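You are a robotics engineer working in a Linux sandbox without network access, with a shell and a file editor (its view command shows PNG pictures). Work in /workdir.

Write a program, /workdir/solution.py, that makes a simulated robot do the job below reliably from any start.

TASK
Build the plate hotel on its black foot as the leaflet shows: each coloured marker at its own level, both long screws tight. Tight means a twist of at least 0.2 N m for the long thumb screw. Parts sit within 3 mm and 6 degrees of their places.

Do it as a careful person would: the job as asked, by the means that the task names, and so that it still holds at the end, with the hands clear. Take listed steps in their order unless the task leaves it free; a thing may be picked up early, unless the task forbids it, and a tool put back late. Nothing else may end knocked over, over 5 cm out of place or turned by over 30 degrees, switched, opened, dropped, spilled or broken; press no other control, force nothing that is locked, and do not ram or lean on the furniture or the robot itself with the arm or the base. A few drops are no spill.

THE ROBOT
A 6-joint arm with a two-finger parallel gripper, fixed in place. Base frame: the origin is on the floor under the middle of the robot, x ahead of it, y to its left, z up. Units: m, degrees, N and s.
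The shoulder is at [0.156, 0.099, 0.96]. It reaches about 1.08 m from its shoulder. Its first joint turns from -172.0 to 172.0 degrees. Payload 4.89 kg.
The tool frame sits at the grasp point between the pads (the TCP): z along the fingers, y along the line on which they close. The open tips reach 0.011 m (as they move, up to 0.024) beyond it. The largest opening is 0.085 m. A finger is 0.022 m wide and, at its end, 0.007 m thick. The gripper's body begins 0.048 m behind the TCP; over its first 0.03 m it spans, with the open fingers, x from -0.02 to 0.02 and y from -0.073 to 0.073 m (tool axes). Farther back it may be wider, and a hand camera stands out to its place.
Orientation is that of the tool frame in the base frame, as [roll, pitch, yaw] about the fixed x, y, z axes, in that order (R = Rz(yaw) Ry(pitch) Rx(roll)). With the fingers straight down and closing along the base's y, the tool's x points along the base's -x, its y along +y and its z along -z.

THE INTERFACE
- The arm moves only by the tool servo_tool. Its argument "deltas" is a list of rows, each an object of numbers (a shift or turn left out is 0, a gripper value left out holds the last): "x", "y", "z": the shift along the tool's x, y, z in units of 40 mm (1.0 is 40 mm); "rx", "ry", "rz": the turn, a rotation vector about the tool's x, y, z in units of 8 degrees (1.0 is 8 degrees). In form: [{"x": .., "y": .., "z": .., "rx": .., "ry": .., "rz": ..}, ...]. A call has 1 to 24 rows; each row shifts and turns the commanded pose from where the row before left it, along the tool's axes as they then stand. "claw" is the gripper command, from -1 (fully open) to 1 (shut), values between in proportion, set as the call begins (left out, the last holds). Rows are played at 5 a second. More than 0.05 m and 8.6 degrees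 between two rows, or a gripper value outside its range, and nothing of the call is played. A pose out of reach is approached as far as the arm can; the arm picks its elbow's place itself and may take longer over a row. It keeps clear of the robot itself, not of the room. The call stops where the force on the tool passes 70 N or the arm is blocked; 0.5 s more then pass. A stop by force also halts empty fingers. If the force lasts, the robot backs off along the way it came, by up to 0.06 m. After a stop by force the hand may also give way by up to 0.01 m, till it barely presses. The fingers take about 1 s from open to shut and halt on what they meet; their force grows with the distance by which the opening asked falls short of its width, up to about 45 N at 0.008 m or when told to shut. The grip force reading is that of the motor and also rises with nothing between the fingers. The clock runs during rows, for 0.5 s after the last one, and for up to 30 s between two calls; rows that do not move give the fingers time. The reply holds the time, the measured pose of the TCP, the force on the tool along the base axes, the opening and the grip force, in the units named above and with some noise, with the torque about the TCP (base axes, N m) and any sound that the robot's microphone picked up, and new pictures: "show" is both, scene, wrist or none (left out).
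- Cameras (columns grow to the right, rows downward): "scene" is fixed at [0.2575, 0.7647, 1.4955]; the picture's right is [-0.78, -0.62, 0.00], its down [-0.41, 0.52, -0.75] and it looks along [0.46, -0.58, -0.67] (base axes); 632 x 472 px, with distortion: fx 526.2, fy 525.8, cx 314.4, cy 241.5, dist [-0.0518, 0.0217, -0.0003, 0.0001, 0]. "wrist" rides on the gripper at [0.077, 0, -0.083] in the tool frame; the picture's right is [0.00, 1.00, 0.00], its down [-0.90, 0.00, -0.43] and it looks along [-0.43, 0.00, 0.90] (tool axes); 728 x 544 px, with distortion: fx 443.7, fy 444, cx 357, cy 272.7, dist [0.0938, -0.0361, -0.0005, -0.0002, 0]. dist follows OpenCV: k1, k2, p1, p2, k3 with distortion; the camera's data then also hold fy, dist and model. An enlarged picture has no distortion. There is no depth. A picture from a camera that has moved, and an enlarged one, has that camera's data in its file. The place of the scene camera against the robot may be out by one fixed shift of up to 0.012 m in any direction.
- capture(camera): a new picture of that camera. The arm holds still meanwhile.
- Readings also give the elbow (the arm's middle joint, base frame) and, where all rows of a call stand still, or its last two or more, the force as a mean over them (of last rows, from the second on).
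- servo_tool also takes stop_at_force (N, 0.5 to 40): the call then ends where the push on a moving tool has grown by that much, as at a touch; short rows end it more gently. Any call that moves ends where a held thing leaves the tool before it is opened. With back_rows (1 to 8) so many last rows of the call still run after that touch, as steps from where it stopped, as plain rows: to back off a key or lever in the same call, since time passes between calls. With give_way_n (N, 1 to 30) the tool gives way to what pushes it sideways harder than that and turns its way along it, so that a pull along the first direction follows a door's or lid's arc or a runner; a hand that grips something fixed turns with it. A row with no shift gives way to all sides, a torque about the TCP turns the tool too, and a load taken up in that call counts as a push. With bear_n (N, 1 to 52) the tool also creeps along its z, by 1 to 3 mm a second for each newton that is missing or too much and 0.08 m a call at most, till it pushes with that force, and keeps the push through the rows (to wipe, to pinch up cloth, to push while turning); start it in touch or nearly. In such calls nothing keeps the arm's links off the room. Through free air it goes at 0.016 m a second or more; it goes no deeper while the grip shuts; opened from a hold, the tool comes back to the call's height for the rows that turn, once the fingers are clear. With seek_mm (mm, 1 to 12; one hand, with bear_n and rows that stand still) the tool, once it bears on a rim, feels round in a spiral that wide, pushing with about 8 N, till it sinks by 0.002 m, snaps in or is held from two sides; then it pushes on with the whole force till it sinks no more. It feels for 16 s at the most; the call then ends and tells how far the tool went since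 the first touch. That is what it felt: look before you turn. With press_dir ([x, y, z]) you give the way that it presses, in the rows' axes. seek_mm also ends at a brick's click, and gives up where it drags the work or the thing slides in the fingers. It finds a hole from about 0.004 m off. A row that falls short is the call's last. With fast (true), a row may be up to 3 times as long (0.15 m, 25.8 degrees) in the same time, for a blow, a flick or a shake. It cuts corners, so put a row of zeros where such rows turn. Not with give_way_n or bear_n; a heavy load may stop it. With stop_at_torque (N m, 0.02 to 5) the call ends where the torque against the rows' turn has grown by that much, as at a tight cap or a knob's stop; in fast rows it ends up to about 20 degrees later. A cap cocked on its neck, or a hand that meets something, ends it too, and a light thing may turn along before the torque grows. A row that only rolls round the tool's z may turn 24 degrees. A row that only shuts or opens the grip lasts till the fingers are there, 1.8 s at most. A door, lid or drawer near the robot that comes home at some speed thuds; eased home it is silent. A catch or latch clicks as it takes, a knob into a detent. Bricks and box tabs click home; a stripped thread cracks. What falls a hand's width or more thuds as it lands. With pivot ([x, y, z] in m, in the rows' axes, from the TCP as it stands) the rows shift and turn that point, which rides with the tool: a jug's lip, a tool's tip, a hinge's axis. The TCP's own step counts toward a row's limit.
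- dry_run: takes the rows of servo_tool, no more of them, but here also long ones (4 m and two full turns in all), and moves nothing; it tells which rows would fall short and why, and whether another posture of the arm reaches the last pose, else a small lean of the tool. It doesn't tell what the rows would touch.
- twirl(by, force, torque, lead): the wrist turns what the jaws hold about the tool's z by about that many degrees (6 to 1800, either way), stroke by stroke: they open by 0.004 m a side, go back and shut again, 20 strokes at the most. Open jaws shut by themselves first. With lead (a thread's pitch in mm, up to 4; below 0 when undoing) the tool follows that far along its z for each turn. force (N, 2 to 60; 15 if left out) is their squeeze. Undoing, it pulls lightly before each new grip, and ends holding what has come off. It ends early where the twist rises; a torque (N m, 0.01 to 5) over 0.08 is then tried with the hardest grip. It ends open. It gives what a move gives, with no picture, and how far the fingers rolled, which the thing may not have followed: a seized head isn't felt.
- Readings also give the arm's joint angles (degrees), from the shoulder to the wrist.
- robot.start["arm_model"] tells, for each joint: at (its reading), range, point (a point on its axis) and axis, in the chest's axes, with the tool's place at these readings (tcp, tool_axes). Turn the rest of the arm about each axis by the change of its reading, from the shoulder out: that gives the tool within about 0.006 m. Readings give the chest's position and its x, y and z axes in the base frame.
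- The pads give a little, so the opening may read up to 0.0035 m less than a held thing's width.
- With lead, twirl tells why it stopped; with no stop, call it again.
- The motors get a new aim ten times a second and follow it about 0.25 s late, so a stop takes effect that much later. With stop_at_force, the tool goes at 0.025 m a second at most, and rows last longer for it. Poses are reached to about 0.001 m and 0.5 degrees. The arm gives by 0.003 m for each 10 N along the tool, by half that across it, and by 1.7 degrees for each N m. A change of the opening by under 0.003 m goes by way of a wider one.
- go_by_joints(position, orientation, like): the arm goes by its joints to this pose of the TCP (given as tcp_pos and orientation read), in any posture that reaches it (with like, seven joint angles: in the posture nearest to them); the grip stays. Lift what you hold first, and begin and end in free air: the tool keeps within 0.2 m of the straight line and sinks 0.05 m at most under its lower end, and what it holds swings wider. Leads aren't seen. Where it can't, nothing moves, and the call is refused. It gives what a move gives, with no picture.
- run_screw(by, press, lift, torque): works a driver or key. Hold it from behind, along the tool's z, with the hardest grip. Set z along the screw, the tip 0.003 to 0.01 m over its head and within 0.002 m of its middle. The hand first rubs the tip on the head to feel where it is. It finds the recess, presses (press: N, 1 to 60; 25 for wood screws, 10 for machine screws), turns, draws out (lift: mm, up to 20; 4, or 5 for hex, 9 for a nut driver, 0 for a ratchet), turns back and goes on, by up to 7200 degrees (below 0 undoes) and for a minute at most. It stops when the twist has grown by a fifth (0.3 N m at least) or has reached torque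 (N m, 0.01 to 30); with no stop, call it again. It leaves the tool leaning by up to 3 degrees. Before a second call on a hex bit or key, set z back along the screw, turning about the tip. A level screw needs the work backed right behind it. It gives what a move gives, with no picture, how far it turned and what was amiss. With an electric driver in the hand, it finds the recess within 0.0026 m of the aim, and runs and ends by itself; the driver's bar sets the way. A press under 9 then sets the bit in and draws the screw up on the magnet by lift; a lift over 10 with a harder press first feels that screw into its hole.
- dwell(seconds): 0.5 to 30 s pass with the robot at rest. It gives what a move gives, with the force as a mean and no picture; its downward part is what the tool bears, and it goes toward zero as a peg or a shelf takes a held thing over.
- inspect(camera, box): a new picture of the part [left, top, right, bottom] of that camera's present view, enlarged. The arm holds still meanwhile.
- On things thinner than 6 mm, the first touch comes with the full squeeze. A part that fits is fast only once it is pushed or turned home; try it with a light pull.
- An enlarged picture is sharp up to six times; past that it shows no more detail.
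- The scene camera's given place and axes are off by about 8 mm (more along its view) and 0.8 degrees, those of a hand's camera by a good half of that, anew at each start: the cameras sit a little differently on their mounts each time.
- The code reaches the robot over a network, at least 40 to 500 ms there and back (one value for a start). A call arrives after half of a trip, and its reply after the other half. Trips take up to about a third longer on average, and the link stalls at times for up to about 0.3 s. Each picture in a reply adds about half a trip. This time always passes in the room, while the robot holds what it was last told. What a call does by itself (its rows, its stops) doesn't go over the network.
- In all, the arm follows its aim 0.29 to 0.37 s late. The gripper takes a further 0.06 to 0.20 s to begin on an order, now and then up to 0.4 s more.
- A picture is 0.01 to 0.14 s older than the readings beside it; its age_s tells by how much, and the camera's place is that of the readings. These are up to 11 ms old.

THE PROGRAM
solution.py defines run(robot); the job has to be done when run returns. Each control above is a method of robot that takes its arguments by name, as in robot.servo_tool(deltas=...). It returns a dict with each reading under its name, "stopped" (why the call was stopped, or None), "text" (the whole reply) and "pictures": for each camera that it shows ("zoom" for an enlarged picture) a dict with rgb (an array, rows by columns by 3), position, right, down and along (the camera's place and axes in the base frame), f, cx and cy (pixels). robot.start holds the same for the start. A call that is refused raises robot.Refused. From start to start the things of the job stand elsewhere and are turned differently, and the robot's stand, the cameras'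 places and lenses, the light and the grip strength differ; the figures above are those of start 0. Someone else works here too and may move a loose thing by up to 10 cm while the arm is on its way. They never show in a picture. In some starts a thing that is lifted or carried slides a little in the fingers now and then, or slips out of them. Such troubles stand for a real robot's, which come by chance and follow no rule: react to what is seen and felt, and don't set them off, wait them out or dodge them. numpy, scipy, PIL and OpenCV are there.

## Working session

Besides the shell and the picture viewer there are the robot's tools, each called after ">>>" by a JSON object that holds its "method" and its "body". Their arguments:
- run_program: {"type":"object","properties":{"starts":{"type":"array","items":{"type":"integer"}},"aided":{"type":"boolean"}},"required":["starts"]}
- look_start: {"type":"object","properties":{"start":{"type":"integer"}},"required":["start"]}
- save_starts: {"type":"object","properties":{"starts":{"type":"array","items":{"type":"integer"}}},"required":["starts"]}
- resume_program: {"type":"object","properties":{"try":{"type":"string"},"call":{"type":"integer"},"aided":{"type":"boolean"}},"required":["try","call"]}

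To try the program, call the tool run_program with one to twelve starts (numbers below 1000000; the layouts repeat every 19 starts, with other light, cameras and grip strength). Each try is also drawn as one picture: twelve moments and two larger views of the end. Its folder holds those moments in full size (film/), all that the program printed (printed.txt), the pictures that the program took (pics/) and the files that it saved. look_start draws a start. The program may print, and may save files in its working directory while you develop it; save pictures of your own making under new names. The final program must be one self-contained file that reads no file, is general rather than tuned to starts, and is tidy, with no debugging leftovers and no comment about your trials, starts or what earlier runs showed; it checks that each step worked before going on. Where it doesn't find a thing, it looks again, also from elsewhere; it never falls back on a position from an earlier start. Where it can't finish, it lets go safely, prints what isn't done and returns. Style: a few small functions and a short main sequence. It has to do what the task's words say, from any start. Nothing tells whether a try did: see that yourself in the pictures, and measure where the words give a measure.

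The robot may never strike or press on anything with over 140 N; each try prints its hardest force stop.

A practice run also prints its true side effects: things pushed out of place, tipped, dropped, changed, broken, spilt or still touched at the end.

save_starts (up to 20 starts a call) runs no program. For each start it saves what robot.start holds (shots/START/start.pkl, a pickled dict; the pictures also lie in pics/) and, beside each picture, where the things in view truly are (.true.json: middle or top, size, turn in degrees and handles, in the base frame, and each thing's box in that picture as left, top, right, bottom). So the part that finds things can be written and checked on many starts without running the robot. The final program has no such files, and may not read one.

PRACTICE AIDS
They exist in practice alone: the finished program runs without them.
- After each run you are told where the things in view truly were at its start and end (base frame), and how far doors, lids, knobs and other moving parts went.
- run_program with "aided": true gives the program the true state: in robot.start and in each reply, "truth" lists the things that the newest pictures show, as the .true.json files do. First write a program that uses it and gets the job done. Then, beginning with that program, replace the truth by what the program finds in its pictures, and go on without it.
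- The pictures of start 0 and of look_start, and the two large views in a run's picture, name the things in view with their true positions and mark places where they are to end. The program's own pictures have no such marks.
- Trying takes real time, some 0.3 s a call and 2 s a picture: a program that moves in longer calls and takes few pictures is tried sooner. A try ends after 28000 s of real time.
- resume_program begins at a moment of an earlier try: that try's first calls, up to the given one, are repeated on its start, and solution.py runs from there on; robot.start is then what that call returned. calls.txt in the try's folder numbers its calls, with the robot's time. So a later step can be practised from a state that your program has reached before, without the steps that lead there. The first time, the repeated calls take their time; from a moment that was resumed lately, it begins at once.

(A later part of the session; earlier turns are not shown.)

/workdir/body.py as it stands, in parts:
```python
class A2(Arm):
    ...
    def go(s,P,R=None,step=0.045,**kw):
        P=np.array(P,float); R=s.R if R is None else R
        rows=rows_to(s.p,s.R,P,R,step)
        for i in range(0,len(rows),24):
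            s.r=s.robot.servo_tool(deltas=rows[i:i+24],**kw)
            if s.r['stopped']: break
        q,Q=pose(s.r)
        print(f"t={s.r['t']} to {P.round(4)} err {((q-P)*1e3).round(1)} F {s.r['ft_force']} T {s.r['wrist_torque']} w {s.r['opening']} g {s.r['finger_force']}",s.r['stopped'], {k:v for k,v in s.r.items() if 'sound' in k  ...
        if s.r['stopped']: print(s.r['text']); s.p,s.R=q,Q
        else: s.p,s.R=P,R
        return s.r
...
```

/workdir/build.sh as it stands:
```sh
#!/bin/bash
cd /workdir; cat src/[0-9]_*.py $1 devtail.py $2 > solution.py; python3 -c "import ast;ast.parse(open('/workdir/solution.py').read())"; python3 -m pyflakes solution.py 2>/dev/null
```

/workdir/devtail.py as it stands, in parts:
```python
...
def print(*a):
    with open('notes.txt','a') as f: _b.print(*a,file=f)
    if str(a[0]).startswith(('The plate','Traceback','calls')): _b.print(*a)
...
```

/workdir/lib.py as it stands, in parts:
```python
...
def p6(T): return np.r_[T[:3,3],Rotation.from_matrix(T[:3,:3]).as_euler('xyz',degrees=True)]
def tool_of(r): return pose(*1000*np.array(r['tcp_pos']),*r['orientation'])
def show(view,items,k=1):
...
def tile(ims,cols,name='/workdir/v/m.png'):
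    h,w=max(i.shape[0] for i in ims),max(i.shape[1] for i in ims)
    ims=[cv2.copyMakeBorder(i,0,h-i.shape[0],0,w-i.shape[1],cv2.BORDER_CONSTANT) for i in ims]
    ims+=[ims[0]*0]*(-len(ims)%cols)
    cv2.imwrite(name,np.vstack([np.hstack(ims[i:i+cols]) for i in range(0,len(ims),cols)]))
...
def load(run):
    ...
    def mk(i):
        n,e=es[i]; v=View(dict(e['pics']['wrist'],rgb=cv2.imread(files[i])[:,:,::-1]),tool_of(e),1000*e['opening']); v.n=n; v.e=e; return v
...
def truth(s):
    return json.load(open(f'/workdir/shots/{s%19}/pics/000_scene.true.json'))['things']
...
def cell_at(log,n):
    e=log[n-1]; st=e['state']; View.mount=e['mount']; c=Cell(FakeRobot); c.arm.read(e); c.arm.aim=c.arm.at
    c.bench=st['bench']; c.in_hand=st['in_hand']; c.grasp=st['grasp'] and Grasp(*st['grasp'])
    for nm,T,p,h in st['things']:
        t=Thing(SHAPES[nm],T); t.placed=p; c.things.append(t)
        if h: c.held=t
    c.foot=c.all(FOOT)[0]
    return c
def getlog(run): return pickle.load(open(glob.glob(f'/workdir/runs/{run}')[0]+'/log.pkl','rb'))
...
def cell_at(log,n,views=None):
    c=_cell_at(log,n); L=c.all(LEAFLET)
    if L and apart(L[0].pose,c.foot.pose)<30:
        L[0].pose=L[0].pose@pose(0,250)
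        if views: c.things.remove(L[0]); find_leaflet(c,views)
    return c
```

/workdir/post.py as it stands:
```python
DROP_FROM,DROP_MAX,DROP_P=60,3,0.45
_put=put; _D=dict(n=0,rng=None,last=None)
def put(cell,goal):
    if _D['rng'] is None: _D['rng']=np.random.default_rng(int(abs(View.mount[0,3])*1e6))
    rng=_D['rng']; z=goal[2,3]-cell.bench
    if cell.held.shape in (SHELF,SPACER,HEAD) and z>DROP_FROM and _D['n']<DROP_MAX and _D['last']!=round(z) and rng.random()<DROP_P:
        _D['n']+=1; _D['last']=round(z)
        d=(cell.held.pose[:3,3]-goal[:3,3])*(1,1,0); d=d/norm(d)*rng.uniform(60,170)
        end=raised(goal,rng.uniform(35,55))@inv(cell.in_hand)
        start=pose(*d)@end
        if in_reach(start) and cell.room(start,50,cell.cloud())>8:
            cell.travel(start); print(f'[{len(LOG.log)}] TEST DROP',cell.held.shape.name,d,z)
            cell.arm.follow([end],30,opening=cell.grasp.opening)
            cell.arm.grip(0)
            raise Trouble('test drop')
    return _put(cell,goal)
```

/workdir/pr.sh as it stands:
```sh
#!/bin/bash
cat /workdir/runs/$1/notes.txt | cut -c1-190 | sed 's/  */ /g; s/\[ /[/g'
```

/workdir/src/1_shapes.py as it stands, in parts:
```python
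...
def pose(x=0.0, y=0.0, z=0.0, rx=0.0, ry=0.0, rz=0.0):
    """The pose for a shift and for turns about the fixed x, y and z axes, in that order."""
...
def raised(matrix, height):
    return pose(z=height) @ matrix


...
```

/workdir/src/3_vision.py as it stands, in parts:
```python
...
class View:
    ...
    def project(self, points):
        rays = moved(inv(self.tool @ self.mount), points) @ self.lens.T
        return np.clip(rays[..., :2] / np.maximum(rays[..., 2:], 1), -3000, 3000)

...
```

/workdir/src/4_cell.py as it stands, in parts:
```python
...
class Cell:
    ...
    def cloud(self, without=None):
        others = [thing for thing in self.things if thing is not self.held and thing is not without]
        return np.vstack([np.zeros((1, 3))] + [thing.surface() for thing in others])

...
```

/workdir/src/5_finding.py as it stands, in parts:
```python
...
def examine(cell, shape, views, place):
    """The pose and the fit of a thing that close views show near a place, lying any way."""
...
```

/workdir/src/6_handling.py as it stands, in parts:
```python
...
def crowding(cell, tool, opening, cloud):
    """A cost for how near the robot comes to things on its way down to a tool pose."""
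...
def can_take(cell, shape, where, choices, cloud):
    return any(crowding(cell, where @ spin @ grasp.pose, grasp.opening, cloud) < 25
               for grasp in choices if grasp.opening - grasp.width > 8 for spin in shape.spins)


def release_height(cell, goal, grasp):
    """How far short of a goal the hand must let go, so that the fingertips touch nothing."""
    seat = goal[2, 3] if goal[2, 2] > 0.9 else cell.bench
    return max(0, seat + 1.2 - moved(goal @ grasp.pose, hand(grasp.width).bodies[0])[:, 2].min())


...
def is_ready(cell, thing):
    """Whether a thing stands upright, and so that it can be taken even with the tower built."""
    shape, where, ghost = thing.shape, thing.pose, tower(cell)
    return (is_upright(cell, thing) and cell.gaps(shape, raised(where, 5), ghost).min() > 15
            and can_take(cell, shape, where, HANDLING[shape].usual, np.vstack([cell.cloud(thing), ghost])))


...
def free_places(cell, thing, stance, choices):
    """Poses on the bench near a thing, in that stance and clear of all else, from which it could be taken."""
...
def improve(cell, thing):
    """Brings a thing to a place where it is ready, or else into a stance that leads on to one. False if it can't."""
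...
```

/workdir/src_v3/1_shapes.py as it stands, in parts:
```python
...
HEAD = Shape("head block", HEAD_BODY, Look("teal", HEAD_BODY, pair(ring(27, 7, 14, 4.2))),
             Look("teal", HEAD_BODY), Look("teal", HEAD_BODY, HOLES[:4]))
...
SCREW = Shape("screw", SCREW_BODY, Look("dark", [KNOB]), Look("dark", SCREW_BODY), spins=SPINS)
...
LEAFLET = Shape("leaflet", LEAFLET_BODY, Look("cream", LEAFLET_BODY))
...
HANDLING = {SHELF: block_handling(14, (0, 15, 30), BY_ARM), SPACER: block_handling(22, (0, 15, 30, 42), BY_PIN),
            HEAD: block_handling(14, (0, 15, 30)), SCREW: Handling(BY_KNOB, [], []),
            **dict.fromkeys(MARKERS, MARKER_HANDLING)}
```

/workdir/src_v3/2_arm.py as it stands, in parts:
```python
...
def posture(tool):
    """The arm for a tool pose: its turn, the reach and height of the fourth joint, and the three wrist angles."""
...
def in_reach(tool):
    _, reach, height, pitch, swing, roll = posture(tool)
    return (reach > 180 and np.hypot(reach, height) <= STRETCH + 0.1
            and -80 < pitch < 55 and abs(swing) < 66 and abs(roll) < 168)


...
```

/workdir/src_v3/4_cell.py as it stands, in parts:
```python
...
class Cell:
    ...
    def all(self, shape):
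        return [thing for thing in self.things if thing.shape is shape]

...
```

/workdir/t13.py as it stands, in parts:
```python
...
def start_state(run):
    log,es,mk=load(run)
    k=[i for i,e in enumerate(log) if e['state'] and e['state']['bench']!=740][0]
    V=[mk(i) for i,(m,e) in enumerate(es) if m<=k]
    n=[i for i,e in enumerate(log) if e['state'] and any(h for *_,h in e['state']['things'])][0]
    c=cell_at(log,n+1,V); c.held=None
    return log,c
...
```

```bash
cd /workdir; tail -4 o1.txt; cat > t14.py <<'E'
from t13 import *
log,c=start_state('017_start202')
for t in c.things: print(t.shape.name,p6(t.pose),t.shape in HANDLING and t.shape is not SCREW and is_ready(c,t))
print([ (np.array(t['centre'])*1000,t.get('yaw')) for t in truth(12) if 'spacer' in t['name']])
E
python3 t14.py 2>&1 | grep -v "marker\|shelf"; ls runs/017_start202; grep -v "confirm\|hold\|gripped\|put " runs/017_start202/printed.txt | head -50 | cut -c1-170 | sed 's/  */ /g' | grep -v "^ [a-z]* marker\|^ shelf"
```

```text
    build spacer cost 3.0 w 44 56 crowd 5.0
    build screw cost 6.0 w 26 38 crowd 1.4
    build screw cost 6.0 w 26 38 crowd 1.5
   done 44
foot [669.9 -49.7 740.8  -0.    0.  -89.9] False
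screw stand [ 803.6 -177.1  740.8    0.    -0.     2.6] False
screw [ 773.6 -178.4  925.8    0.    -0.     2.6] False
screw [ 833.6 -175.7  925.8    0.    -0.     2.6] False
spacer [ 768.  -374.5  740.8    0.    -0.   -14.3] True
spacer [755.7 214.  740.8   0.   -0.  -84. ] True
spacer [843.   81.6 740.8   0.    0.   72.7] True
head block [ 635.9 -511.8  740.8   -0.     0.     8.7] True
rack [548.3 -49.9 741.   -0.   -0.   90. ] False
leaflet [ 907.2 -163.9  740.8   -0.     0.   -89.1] False
[(array([833.,  85., 761.]), 73.0), (array([ 803., -167.,  761.]), 2.0), (array([767., 215., 761.]), -84.0), (array([ 771., -364.,  761.]), -14.0)]
calls.txt
film
film.png
log.pkl
pics
printed.txt
solution.py
 survey: missing ['spacer']
 survey: missing ['spacer']
 survey: missing ['spacer']
 foot [669.9 -49.7 740.8 -0. 0. -89.9]
 leaflet [669.9 -49.7 740.8 -0. 0. -89.9]
 screw stand [ 803.6 -177.1 740.8 0. -0. 2.6]
 screw [ 773.6 -178.4 925.8 0. -0. 2.6]
 screw [ 833.6 -175.7 925.8 0. -0. 2.6]
 spacer [ 768. -374.5 740.8 0. -0. -14.3]
 spacer [755.7 214. 740.8 0. -0. -84. ]
 spacer [843. 81.6 740.8 0. 0. 72.7]
 head block [ 635.9 -511.8 740.8 -0. 0. 8.7]
 rack [548.3 -49.9 741. -0. -0. 90. ]
[41] t=148.0 carry blue marker [606.2 -48.1 750.6 0. 0. 69.6] to [548.2 16.1 757. -0. -0. 90. ] cost 2.0 [ 3.2 19.8 99.3]
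[58] t=192.8 carry shelf [540. 110. 740.8 -0. 0. -89.9] to [669.9 -49.7 756.8 -0. 0. -89.9] cost 0.0 [ 0. 0. 93.]
[74] t=220.3 carry red marker [ 596.9 -107.5 750.1 0. 0. 1.1] to [633. -14.4 770.4 -0.1 0. 30.1] cost 2.0 [-17.2 10.4 30.2]
[91] t=250.3 carry spacer [843. 81.6 740.8 0. 0. 72.7] to [669.9 -49.7 770.8 -0. 0. -89.9] cost 0.0 [ 0. 0. 76.5]
[108] t=282.2 carry shelf [ 535.7 -207.2 740.8 -0. -0. -89.6] to [669.9 -49.7 792.8 -0. 0. -89.9] cost 0.0 [ 0. -0. -51.1]
[124] t=312.8 carry yellow marker [678.7 30.8 750.8 0. 0. -81.4] to [632.5 -13.8 806.5 0. -0. -29.9] cost 2.0 [ -3.6 -19.7 -79.5]
[141] t=342.6 carry spacer [755.7 214. 740.8 0. -0. -84. ] to [669.9 -49.7 806.8 -0. 0. -89.9] cost 0.0 [ -0. -0. -90.5]
[157] t=371.3 carry shelf [533.4 228.1 740.8 0. -0. -88.5] to [669.9 -49.7 828.8 -0. 0. -89.9] cost 0.0 [ -0. -0. -99.5]
[174] t=401.4 carry green marker [ 484.6 -119.8 750.2 0. 0. -79.6] to [632.4 -14. 842.5 0. -0. -29.9] cost 2.0 [-11.4 -16.5 -54.6]
[191] t=430.9 carry spacer [ 768. -374.5 740.8 0. -0. -14.3] to [669.9 -49.7 842.8 -0. 0. -89.9] cost 0.0 [-0. 0. 23.2]
[209] t=464.8 carry shelf [ 533. -352.7 740.8 0. -0. -79.7] to [669.9 -49.7 864.8 -0. 0. -89.9] cost 0.0 [ -0. -0. -29.9]
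 felt [6.8 0.5 0.7]
[227] t=515.1 carry blue marker [ 547.8 15.5 756.9 0. 0. -121.3] to [ 633.9 -13.3 878.6 -0. 0. -150.1] cost 2.0 [ -2.1 19.9 -96. ]
Looking again: no spacer was found that can be taken.
 survey: missing []
[256] t=593.6 carry spacer [ 803. -177.5 740.8 0. 0. 2.3] to [669.9 -49.7 878.8 -0. 0. -89.9] cost 0.0 [ 0. 0. 25.8]
[273] t=626.6 carry shelf [580.5 386.4 740.8 0. -0. -75.4] to [669.9 -49.7 900.8 -0. 0. -89.9] cost 0.0 [ -0. -0. -100.]
[291] t=661.5 carry purple marker [615.6 31.4 750.6 0. 0. -60.6] to [632.9 -13. 914.6 0. -0. -29.6] cost 2.0 [-10.9 -16.9 -56.4]
[308] t=690.8 carry head block [ 635.5 -511. 740.8 0. -0. 8.4] to [669.9 -49.7 914.8 -0. 0. -89.9] cost 0.0 [-0. 0. 60.]
[325] t=723.3 carry screw [791.9 341.4 925.8 -0. 0. -73.1] to [676.7 -22.3 934.4 -0. 0. -74.8] cost 6.0 [ 27.2 55.8 -58.2]
 tip [ 1.7 0.1 0. 0. -0.5 0. ] 0.83
 head [ 0.3 0.2 0. -0. -0. -0. ] 1.0
 inserted [ 0.2 -0.6 0.3]
 twirl 1070.0 7 [-0.1 -0.7 -3.6] None
 twirl 721.0 7 [ 0.1 -0.7 -4.9] the twist at the wrist rose to the torque asked for
 twirl 0.0 2 [ 0.2 -0.6 -4.9] the twist at the wrist rose to the torque asked for
 knob [ 0.1 -0.1 0.9 0. 0. 0. ] 0.55
```

```bash
cd /workdir; ./build.sh "" post.py
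```

```text
(no output)
```

>>> {"method": "run_program", "body": {"starts": [241,230], "aided": true}}

```text
start 241: the program ran to its end; ended at 1572 s after 616 calls; force stops 0; side effects: none; picture: runs/020_start241/film.png
truly, at the start (base frame, m): red level marker middle [0.646, -0.044, 0.752], turned 3.0 degrees; hotel shelf middle [0.745, 0.11, 0.749], turned -90.0 degrees; spacer block middle [0.907, 0.215, 0.761], turned -93.0 degrees; yellow level marker middle [0.668, 0.018, 0.752], turned -115.0 degrees; hotel shelf middle [0.745, -0.21, 0.749], turned -90.0 degrees; spacer block middle [0.78, -0.506, 0.761], turned -97.0 degrees; green level marker middle [0.754, -0.131, 0.752], turned 42.0 degrees; hotel shelf middle [0.748, 0.242, 0.749], turned -87.0 degrees; spacer block middle [1.003, 0.167, 0.761], turned -84.0 degrees; blue level marker middle [0.629, 0.031, 0.752], turned -48.0 degrees; hotel shelf middle [0.767, -0.36, 0.749], turned -81.0 degrees; spacer block middle [0.96, -0.248, 0.761], turned 178.0 degrees; purple level marker middle [0.608, -0.026, 0.752], turned 78.0 degrees; hotel shelf middle [0.762, 0.413, 0.749], turned -86.0 degrees; head block middle [0.675, -0.52, 0.747], turned 61.0 degrees; long thumb screw middle [0.94, 0.401, 0.846], turned -75.0 degrees
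truly, at the end (base frame, m): red level marker middle [0.783, -0.014, 0.773], turned 14.0 degrees; hotel shelf middle [0.875, -0.05, 0.765], turned -90.0 degrees; spacer block middle [0.831, -0.05, 0.827], turned -90.0 degrees; yellow level marker middle [0.783, -0.014, 0.809], turned -93.0 degrees; hotel shelf middle [0.875, -0.051, 0.801], turned -91.0 degrees; spacer block middle [0.832, -0.05, 0.863], turned -90.0 degrees; green level marker middle [0.784, -0.013, 0.845], turned 47.0 degrees; hotel shelf middle [0.875, -0.05, 0.837], turned -90.0 degrees; spacer block middle [0.831, -0.05, 0.899], turned -90.0 degrees; blue level marker middle [0.783, -0.014, 0.881], turned -71.0 degrees; hotel shelf middle [0.875, -0.05, 0.873], turned -90.0 degrees; spacer block middle [0.831, -0.05, 0.791], turned -90.0 degrees; purple level marker middle [0.782, -0.015, 0.917], turned 62.0 degrees; hotel shelf middle [0.874, -0.051, 0.909], turned -90.0 degrees; head block middle [0.857, -0.186, 0.747], turned -91.0 degrees; long thumb screw middle [0.94, 0.401, 0.846], turned -75.0 degrees
The plate hotel is not finished: a head block could not be put in its place.
calls 616 sim 1571.8 real 2912 cpu 218

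start 230: the program ran to its end; ended at 756 s after 319 calls; force stops 0; side effects: none; picture: runs/020_start230/film.png
truly, at the start (base frame, m): red level marker middle [0.653, -0.154, 0.748], turned 59.0 degrees; hotel shelf middle [0.626, 0.104, 0.749], turned -90.0 degrees; spacer block middle [0.881, 0.055, 0.761], turned 63.0 degrees; yellow level marker middle [0.543, -0.062, 0.752], turned -1.0 degrees; hotel shelf middle [0.663, -0.215, 0.749], turned -93.0 degrees; spacer block middle [0.851, -0.184, 0.761], turned 6.0 degrees; green level marker middle [0.55, -0.128, 0.752], turned -120.0 degrees; hotel shelf middle [0.636, 0.24, 0.749], turned -81.0 degrees; spacer block middle [0.964, 0.212, 0.761], turned -1.0 degrees; blue level marker middle [0.512, 0.015, 0.752], turned -19.0 degrees; hotel shelf middle [0.658, -0.338, 0.749], turned -91.0 degrees; spacer block middle [0.9, -0.399, 0.761], turned -146.0 degrees; purple level marker middle [0.606, -0.051, 0.758], turned -90.0 degrees; hotel shelf middle [0.645, 0.389, 0.749], turned -90.0 degrees; head block middle [0.721, -0.469, 0.747], turned -35.0 degrees; long thumb screw middle [0.832, 0.435, 0.846], turned -58.0 degrees
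truly, at the end (base frame, m): red level marker middle [0.183, -0.041, 0.053], turned 110.0 degrees; hotel shelf middle [0.626, 0.104, 0.749], turned -90.0 degrees; spacer block middle [0.859, 0.13, 0.761], turned 90.0 degrees; yellow level marker middle [0.543, -0.062, 0.752], turned -1.0 degrees; hotel shelf middle [0.775, -0.05, 0.765], turned -90.0 degrees; spacer block middle [0.851, -0.184, 0.761], turned 6.0 degrees; green level marker middle [0.55, -0.128, 0.752], turned -120.0 degrees; hotel shelf middle [0.636, 0.24, 0.749], turned -81.0 degrees; spacer block middle [0.964, 0.212, 0.761], turned -1.0 degrees; blue level marker middle [0.512, 0.015, 0.752], turned -19.0 degrees; hotel shelf middle [0.658, -0.338, 0.749], turned -91.0 degrees; spacer block middle [0.9, -0.399, 0.761], turned -146.0 degrees; purple level marker middle [0.606, -0.051, 0.758], turned -90.0 degrees; hotel shelf middle [0.645, 0.389, 0.749], turned -90.0 degrees; head block middle [0.721, -0.469, 0.747], turned -35.0 degrees; long thumb screw middle [0.832, 0.435, 0.846], turned -58.0 degrees
The plate hotel is not finished: a red marker could not be put in its place.
calls 319 sim 756.3 real 874 cpu 64
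```

```bash
cd /workdir; ./pr.sh 020_start241 | grep -v "^ [a-z]* *[a-z]* \[.*\]$" | grep -v "gripped\|^ marker" | awk '/head block/{f=1} f' | head -60; echo ....; ./pr.sh 020_start241 | grep "DROP\|Looking\|stray\|is_there\|STOP" | head -24
```

```text
[392] t=865.7 carry head block [675.1 -520. 738.7 -0. -0. 60.6] to [820.2 -50.1 912.7 -0. -0. -90. ] cost 0.0 [0. 0. -69.6]
 confirm head block [-0.8 0.2 -0.2 -0. -0. 0.1] 0.87
[402] TEST DROP head block [-35.8 -115.5 -0. ] 174.0
Looking again: test drop.
 [421] stray head block [853.9 -187.3 797.2] [853.5 -187.4 738.7 0. 0. 89.3] 0.92
 survey: missing []
 is_there purple marker [0. -0.4 -0.2 -0. 0. -0. ] 0.73
[425] t=942.4 carry head block [853.5 -187.4 738.7 0. 0. 89.3] to [820.2 -50.1 912.7 -0. -0. -90. ] cost 0.0 [0. 0. 112.1]
 confirm head block [0.2 -0.1 -0. -0. -0. -0.1] 0.96
 hold [0.1 0.1 -0.4 0.1 -0.2 0. ] 0.94
 put head block [-0.4 -0.3 6.8] 0
 hold [0. 0. 0. 0. -0.2 -0. ] 0.95
 put head block [0.7 0.1 6.5] 0
 hold [-0. -0. 0. -0.1 -0. -0. ] 0.95
 put head block [-0.2 0. 7. ] 0
 hold [-0.1 -0. 0.1 -0. -0.3 0. ] 0.93
 put head block [-0. 0.5 6.8] 0
Looking again: the head block would not go down.
 [483] stray head block [852. -187.1 792.5] [858.8 -187.6 767.1 -140.7 -0.2 89.3] 0.61
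 survey: missing ['head block']
 [500] stray head block [854.4 -180.2 759.4] [853.9 -187. 738.7 0. 0. 89.2] 0.91
 survey: missing []
 is_there purple marker [0. -0.1 0. -0. 0. -0. ] 0.78
[504] t=1176.7 carry head block [853.9 -187. 738.7 0. 0. 89.2] to [820.2 -50.1 912.7 -0. -0. -90. ] cost 0.0 [0. 0. 111.9]
 confirm head block [0.4 -0.2 -0. -0. -0. -0. ] 0.95
 hold [0.9 0.1 -1.8 0. -0.5 0. ] 0.95
 put head block [0.1 -0.6 6.6] 0
 hold [0.1 0. -0.2 -0.1 -0. -0. ] 0.94
 put head block [-0.1 -1.3 7.1] 0
 hold [-0.2 0. 0.2 -0. -0.3 -0. ] 0.94
 put head block [0.4 0.5 6.7] 0
 hold [0.1 -0. -0.1 0. -0.1 0. ] 0.95
 put head block [-0.9 -0.4 6.8] 0
Looking again: the head block would not go down.
 [564] stray head block [854.5 -191.4 792.9] [856.8 -186.6 753.8 176.5 0. -90.6] 0.89
 survey: missing []
 is_there purple marker [0.2 -0.2 -0. -0. 0. -0. ] 0.71
Looking again: no head block was found that can be taken.
 survey: missing []
 is_there purple marker [0.1 -0.1 0.5 -0. 0. -0. ] 0.69
Looking again: no head block was found that can be taken.
 survey: missing []
 is_there purple marker [0.1 -0.1 0.1 -0. 0. 0. ] 0.69
Looking again: no head block was found that can be taken.
 survey: missing []
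 is_there purple marker [0.2 0. 0.3 -0. 0. 0. ] 0.66
Looking again: no head block was found that can be taken.
 survey: missing []
 is_there purple marker [-0. -0. 0.4 0. 0. -0. ] 0.67
Looking again: no head block was found that can be taken.
The plate hotel is not finished: a head block could not be put in its place.
calls 616 sim 1571.8 real 2912 cpu 218
....
 [27] stray spacer [774.4 -483.5 791.6] [769. -505.1 738.7 0. 0. -96.7] 0.83
[122] TEST DROP spacer [40.1 140.5 -0. ] 66.0
Looking again: test drop.
 [141] stray spacer [874.5 -52.3 802.1] [800.7 67.5 778.2 80.3 -25. -83.6] 0.29
 [157] stray spacer [810.8 99.6 765.3] [795. 97.3 738.7 0. 0. -87.3] 0.84
 is_there yellow marker [-0.1 -0.4 0. 0. 0. 0. ] 0.89
 [303] t=671.5 STOP: stopped in row 8: the held thing left the tool [0.7559, 0.2802, 0.8765]
Looking again: the arm was stopped on its way.
 [320] stray shelf [758.6 408.3 750.3] [702.7 403.4 738.7 0. 0. -85.4] 0.9
 is_there blue marker [2.1 -0.1 0.1 -0. 0. 0. ] 0.81
 [337] t=755.9 STOP: stopped in row 23: the held thing left the tool [0.819, -0.0505, 0.9641]
Looking again: the arm was stopped on its way.
 [354] stray shelf [865.1 95.2 748.4] [811.9 80.2 738.7 0. 0. -73.5] 0.93
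 is_there blue marker [2.2 0.6 0. -0. 0.1 -0. ] 0.75
[402] TEST DROP head block [-35.8 -115.5 -0. ] 174.0
Looking again: test drop.
 [421] stray head block [853.9 -187.3 797.2] [853.5 -187.4 738.7 0. 0. 89.3] 0.92
 is_there purple marker [0. -0.4 -0.2 -0. 0. -0. ] 0.73
Looking again: the head block would not go down.
 [483] stray head block [852. -187.1 792.5] [858.8 -187.6 767.1 -140.7 -0.2 89.3] 0.61
 [500] stray head block [854.4 -180.2 759.4] [853.9 -187. 738.7 0. 0. 89.2] 0.91
 is_there purple marker [0. -0.1 0. -0. 0. -0. ] 0.78
Looking again: the head block would not go down.
 [564] stray head block [854.5 -191.4 792.9] [856.8 -186.6 753.8 176.5 0. -90.6] 0.89
```

```bash
cd /workdir; ./pr.sh 020_start230 | sed -n '1,75p' | grep -v "^ [a-z]* *[a-z]* \[.*\]$"
```

```text
 calibrated [719.9 -50. 740.1 0. -0. -89.9] 0.96
 marker red marker [654.7 -155.3 747.6 -148.9 90. 0. ] 0.86 0
 marker yellow marker [542.8 -62.2 750.1 0. 0. -23.8] 0.87 0
 marker green marker [549.8 -128.2 750.1 0. 0. -27.5] 0.96 0
 marker blue marker [512.2 14.3 750.1 0. 0. -45.9] 0.92 0
 marker purple marker [606. -51.6 755.8 -0. 0. 90.3] 1.1 0
 survey: missing []
[18] t=46.3 carry spacer [890.3 50. 740.1 -0. 0. 63.5] to [869.7 130.1 740.1 -0. 0. 90.1] cost 0.0 [-0. -0. 69.3]
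 confirm spacer [0.3 -0.5 -0.4 0. 0. 0.1] 0.88
 gripped [-1. -0.4 -0.7 -0.2 -0.1 -0. ] 44.1
 hold [0.3 0.2 -0.6 0.3 -0.5 0.1] 0.8
 put spacer [0.3 0.4 -0.9] 0
 confirm spacer [-0. -0.2 -0.5 0. 0. 0.1] 0.76
[35] t=91.8 carry shelf [608.2 -212.2 740.1 0. -0. -92.5] to [719.9 -50. 756.1 0. -0. -89.9] cost 0.0 [-0. -0. 121.9]
 confirm shelf [0.3 0.1 -0.3 0. -0. -0.2] 0.9
 gripped [0.4 0.2 0.3 -0.2 -0.3 -0.2] 43.5
 hold [-0. 0.1 -5.3 0.4 0.9 -0. ] 0.88
 put shelf [0.4 0.5 -0.4] 0
 confirm shelf [-0.3 0. -0.3 0. -0.1 -0.4] 0.89
[52] t=140.1 carry red marker [654.7 -155.3 747.6 -31.1 -90. 0. ] to [660.1 -200.1 747.6 -44.9 -90. 0. ] cost 9.0 [-0. 0. -3.9]
 confirm red marker [-0. 0.2 -0. 0. 0. -0. ] 1.0
 gripped [0.8 0.8 -0.3 -0.4 -0.1 0.5] 15.2
 hold [0.2 0. -1. 0. 0.8 -0. ] 1.0
 put red marker [0.7 0.6 -0.5] 0
 confirm red marker [-0.1 2.3 0.4 -0.1 0. 0. ] 1.0
[69] t=170.1 carry red marker [661.5 -198.2 747.5 10.3 90. 145.3] to [606.2 -117.5 755.8 -0. 0. 45.2] cost 4.5 [-43.1 -14.6 164.9]
 confirm red marker [0. -0.1 -0.1 0.1 0. 0. ] 0.86
 gripped [-0. 0.6 0.1 -0.3 -0.1 0.1] 14.1
 [79] t=193.9 STOP: stopped in row 2: the held thing left the tool [0.5936, -0.1311, 0.8669]
Looking again: the arm was stopped on its way.
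 marker red marker False 0.0 3
 marker red marker False 0.0 3
 marker red marker False 0.0 3
 survey: missing ['red marker']
Looking again: there is no place to look from.
 marker red marker False 0.0 3
 marker red marker False 0.0 3
 marker red marker False 0.0 3
 survey: missing ['red marker']
Looking again: there is no place to look from.
 marker red marker False 0.0 3
 marker red marker False 0.0 3
 marker red marker False 0.0 3
 survey: missing ['red marker']
Looking again: there is no place to look from.
 marker red marker False 0.0 3
 marker red marker False 0.0 3
 marker red marker False 0.0 3
 survey: missing ['red marker']
Looking again: there is no place to look from.
```

```bash
cd /workdir; cat > t11.py <<'E'
from lib import *
run='020_start241'; log,es,mk=load(run); ims=[]
for i,(m,e) in enumerate(es):
    if m in range(396,400) or m in range(414,422,2) or m in (415,417,419,421) or 425<m<436:
        v=mk(i); c=cell_at(log,m); T=[t for t in e['truth'] if 'head' in t['name']]
        print(m,T and (T[0]['centre'],T[0].get('tilt')))
        if T:
            u=v.project(1000*np.array(T[0]['centre'])).astype(int); im=show(v,[],1); x,y=np.clip(u-160,0,[728-320,544-320]); ims.append(im[y:y+320,x:x+320])
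tile(ims,4)
log=getlog('020_start230')
for n in range(72,82): e=log[n-1]; print(n,e['t'],e['tcp_pos'],e['orientation'],e['opening'],e['finger_force'],len(e['kw'].get('deltas',[])),e.get('text','')[-120:].replace('\n',' ') if n>78 else '')
E
python3 t11.py
```

```text
415 ([0.854, -0.187, 0.747], 180)
417 ([0.854, -0.187, 0.747], 180)
419 ([0.854, -0.187, 0.747], 180)
421 ([0.854, -0.187, 0.747], 180)
428 ([0.854, -0.187, 0.747], 180)
72 180.1 [0.646, -0.1834, 0.8109] [179.8, -44.9, -45.2] 0.0271 0.1 1 
73 181.6 [0.6464, -0.1832, 0.7939] [179.8, -44.9, -45.2] 0.0271 0.1 4 
74 182.5 [0.6461, -0.1832, 0.7947] [179.8, -44.9, -45.2] 0.0271 0.1 1 
75 184.4 [0.646, -0.1832, 0.7667] [179.8, -44.9, -45.2] 0.0271 0.0 6 
76 185.7 [0.6459, -0.1832, 0.7667] [179.8, -44.9, -45.2] 0.0141 31.4 1 
77 187.4 [0.6462, -0.1819, 0.791] [179.8, -44.9, -45.2] 0.0141 31.6 5 
78 192.9 [0.594, -0.1312, 0.8645] [-174.1, 41.9, -127.4] 0.0007 0.9 24 
79 193.9 [0.5936, -0.1311, 0.8669] [-176.4, 43.0, -130.2] 0.0 23.0 5 1, -0.0001, 1.0]] heard: thud stopped in row 2: the held thing left the tool; the commanded pose is now the measured one
80 195.4 [0.5934, -0.1305, 0.9122] [-176.3, 42.9, -130.2] 0.0 23.0 4 [270.0, -80.0] chest position: [0.0001, -0.0002, 0.9599] chest axes: [[1.0, 0.0, 0.0], [0.0, 1.0, 0.0], [0.0, 0.0, 1.0]]
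81 201.7 [0.7589, -0.4387, 1.2556] [-179.7, -24.8, -60.0] 0.0851 0.0 22 [330.0, -10.0] chest position: [0.0001, -0.0002, 0.9599] chest axes: [[1.0, 0.0, 0.0], [0.0, 1.0, 0.0], [0.0, 0.0, 1.0]]
```

View /workdir/v/m.png

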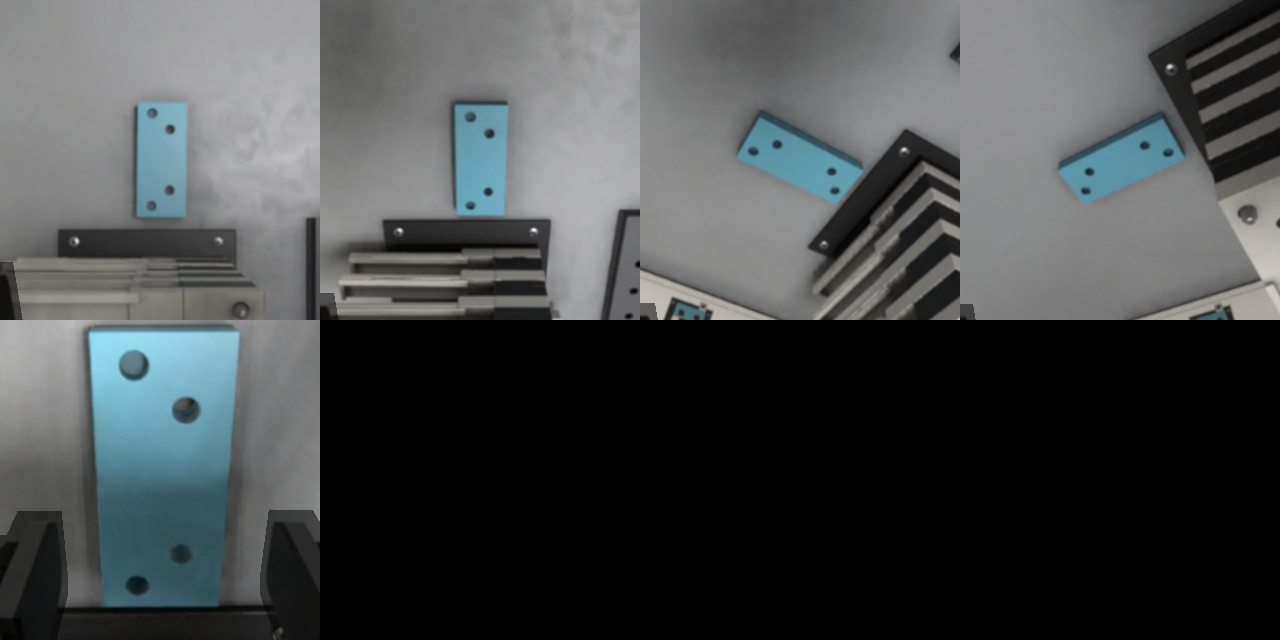

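```bash
cd /workdir; cat > t14.py <<'E'
from t13 import *
log,es,mk=load('020_start241')
for n in (421,483,500,564):
    c=cell_at(log,n); c.held=None; views=[mk(i) for i,(m,e) in enumerate(es) if m<=n][-4:]
    w,q=examine(c,HEAD,views,np.array([854,-187,760.]))
    print(n,sorted([(round(float(q),2),round(float(w[2,2]),2)) for w,q in lib.RES])[::-1][:8])
c=cell_at(log,570); c.held=None; t=c.all(HEAD)[0]; print(p6(t.pose),p6(c.all(LEAFLET)[0].pose))
us,mk_,rests=HANDLING[HEAD]
here,there=c.cloud(),c.cloud(t)
G=list(islice(free_places(c,t,*rests[0]),24)); print(len(G))
for g in us+mk_:
    cr=crowding(c,t.pose@g.pose,g.opening,here)
    if cr<60 or (g.cost==9.5 and g.width==44): print(round(g.cost,1),g.width,g.opening,round(cr,1),posture(t.pose@g.pose))
E
python3 t14.py 2>&1 | cut -c1-300
```

```text
421 [(0.93, 1.0), (0.93, 1.0), (0.93, 1.0), (0.88, -1.0), (0.88, -1.0), (0.61, -0.78), (0.6, -0.77), (0.57, 1.0)]
483 [(0.91, 1.0), (0.89, 1.0), (0.88, -1.0), (0.87, -1.0), (0.66, 0.93), (0.66, 0.93), (0.66, -0.93), (0.66, -0.93)]
500 [(0.92, 1.0), (0.91, 1.0), (0.91, 1.0), (0.9, 1.0), (0.86, -1.0), (0.85, -1.0), (0.85, -1.0), (0.59, 0.78)]
564 [(0.7, 0.93), (0.7, 0.93), (0.7, 0.93), (0.7, -0.93), (0.7, -0.93), (0.68, -0.93), (0.6, 0.78), (0.6, 0.78)]
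[ 856.8 -186.6  753.8  176.5    0.   -90.6] [1075.3  -99.4  738.7   -0.     0.   -92.2]
24
5.0 44 56 3.5 [-22.2 722.9  51.    3.3  -1.3 111.6]
8.0 44 50 12.3 [-22.2 722.9  51.    3.3  -1.3 111.6]
7.5 44 56 2.8 [-29.2 756.3  51.9  15.5  20.2 120.5]
10.5 44 50 10.0 [-29.2 756.3  51.9  15.5  20.2 120.5]
7.5 44 56 2.8 [-29.2 756.3  51.9  15.5  20.2 -59.5]
10.5 44 50 10.0 [-29.2 756.3  51.9  15.5  20.2 -59.5]
9.5 44 56 inf [ -9.5 699.3 -33.5  -5.4 -44.8 102.6]
9.5 44 56 inf [-33.5 792.4  27.   30.8  34.7 131.3]
9.5 44 56 2.6 [-33.5 792.4  27.   30.8  34.7 -48.7]
9.5 44 56 inf [ -9.5 699.3 -33.5  -5.4 -44.8 -77.4]
12.5 44 50 9.1 [-33.5 792.4  27.   30.8  34.7 -48.7]
```

```bash
cd /workdir; cat > t14.py <<'E'
from t13 import *
log=getlog('020_start241')
c=cell_at(log,570); c.held=None; t=c.all(HEAD)[0]
us,mk_,rests=HANDLING[HEAD]
here,there=c.cloud(),c.cloud(t)
g=[g for g in mk_ if g.cost==9.5 and g.width==44 and crowding(c,t.pose@g.pose,g.opening,here)<5][0]
print(g.pose.round(2), can_take(c,HEAD,t.pose,rests[0][1],c.cloud()))
for r in rests:
    G=list(islice(free_places(c,t,*r),8))
    for w in G: print(p6(w),round(release_height(c,w,g),1),in_reach(raised(w@g.pose,45)),round(float(crowding(c,w@g.pose,g.opening,there)),1),posture(w@g.pose))
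print(improve(c,t)); print(improve(c,t)); print(improve(c,t))
E
python3 t14.py 2>&1 | cut -c1-300
```

```text
[[ -0.7   0.   -0.7  15.4]
 [ -0.   -1.   -0.    0. ]
 [ -0.7   0.    0.7 -11.2]
 [  0.    0.    0.    1. ]] False
[ 850.2 -200.1  789.7   90.    90.     0. ] 0 False inf [ -11.   877.2 -375.7 -169.2  -44.  -105.4]
[ 850.2 -200.1  789.7 -180.    90.     0. ] 0 False inf [ -19.4 1056.5 -288.3  136.7  -13.6  -14. ]
[ 850.2 -200.1  789.7  135.    90.     0. ] 0 False inf [ -12.8 1000.3 -309.8  151.9  -36.7  -48.3]
[ 850.2 -170.1  789.7   90.    90.     0. ] 0 False inf [  -8.9  877.7 -372.1 -171.2  -44.3 -102.4]
[ 850.2 -170.1  789.7  135.    90.     0. ] 0 False inf [ -10.9  997.5 -308.   150.7  -35.9  -46.3]
[ 880.2 -200.1  789.7 -180.    90.     0. ] 0 False inf [ -18.8 1086.1 -288.1  136.6  -13.2  -13.5]
[ 880.2 -200.1  789.7  135.    90.     0. ] 0 False inf [ -12.4 1030.4 -309.4  151.7  -36.5  -47.8]
[ 880.2 -170.1  789.7  135.    90.     0. ] 0 False inf [ -10.6 1027.6 -307.7  150.5  -35.7  -45.9]
[ 850.2 -200.1  789.7   -0.   -90.     0. ] 0 False inf [ -19.4  911.1   84.9   43.3  -13.6 -166. ]
[ 850.2 -200.1  789.7   45.   -90.     0. ] 0 False inf [ -12.8  823.9   63.3   28.1  -36.7 -131.7]
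[ 850.2 -200.1  789.7   90.   -90.     0. ] 0 True inf [-11.  680.8  -2.5 -10.8 -44.  -74.6]
[ 850.2 -170.1  789.7   45.   -90.     0. ] 0 False inf [ -10.9  823.    65.1   29.3  -35.9 -133.7]
[ 850.2 -170.1  789.7   90.   -90.     0. ] 0 True inf [ -8.9 680.1   1.   -8.8 -44.3 -77.6]
[ 880.2 -200.1  789.7   -0.   -90.     0. ] 0 False inf [ -18.8  940.9   85.    43.4  -13.2 -166.5]
[ 880.2 -200.1  789.7   45.   -90.     0. ] 0 False inf [ -12.4  854.3   63.7   28.3  -36.5 -132.2]
[ 880.2 -170.1  789.7   45.   -90.     0. ] 0 False inf [ -10.6  853.5   65.5   29.5  -35.7 -134.1]
False
False
False
```

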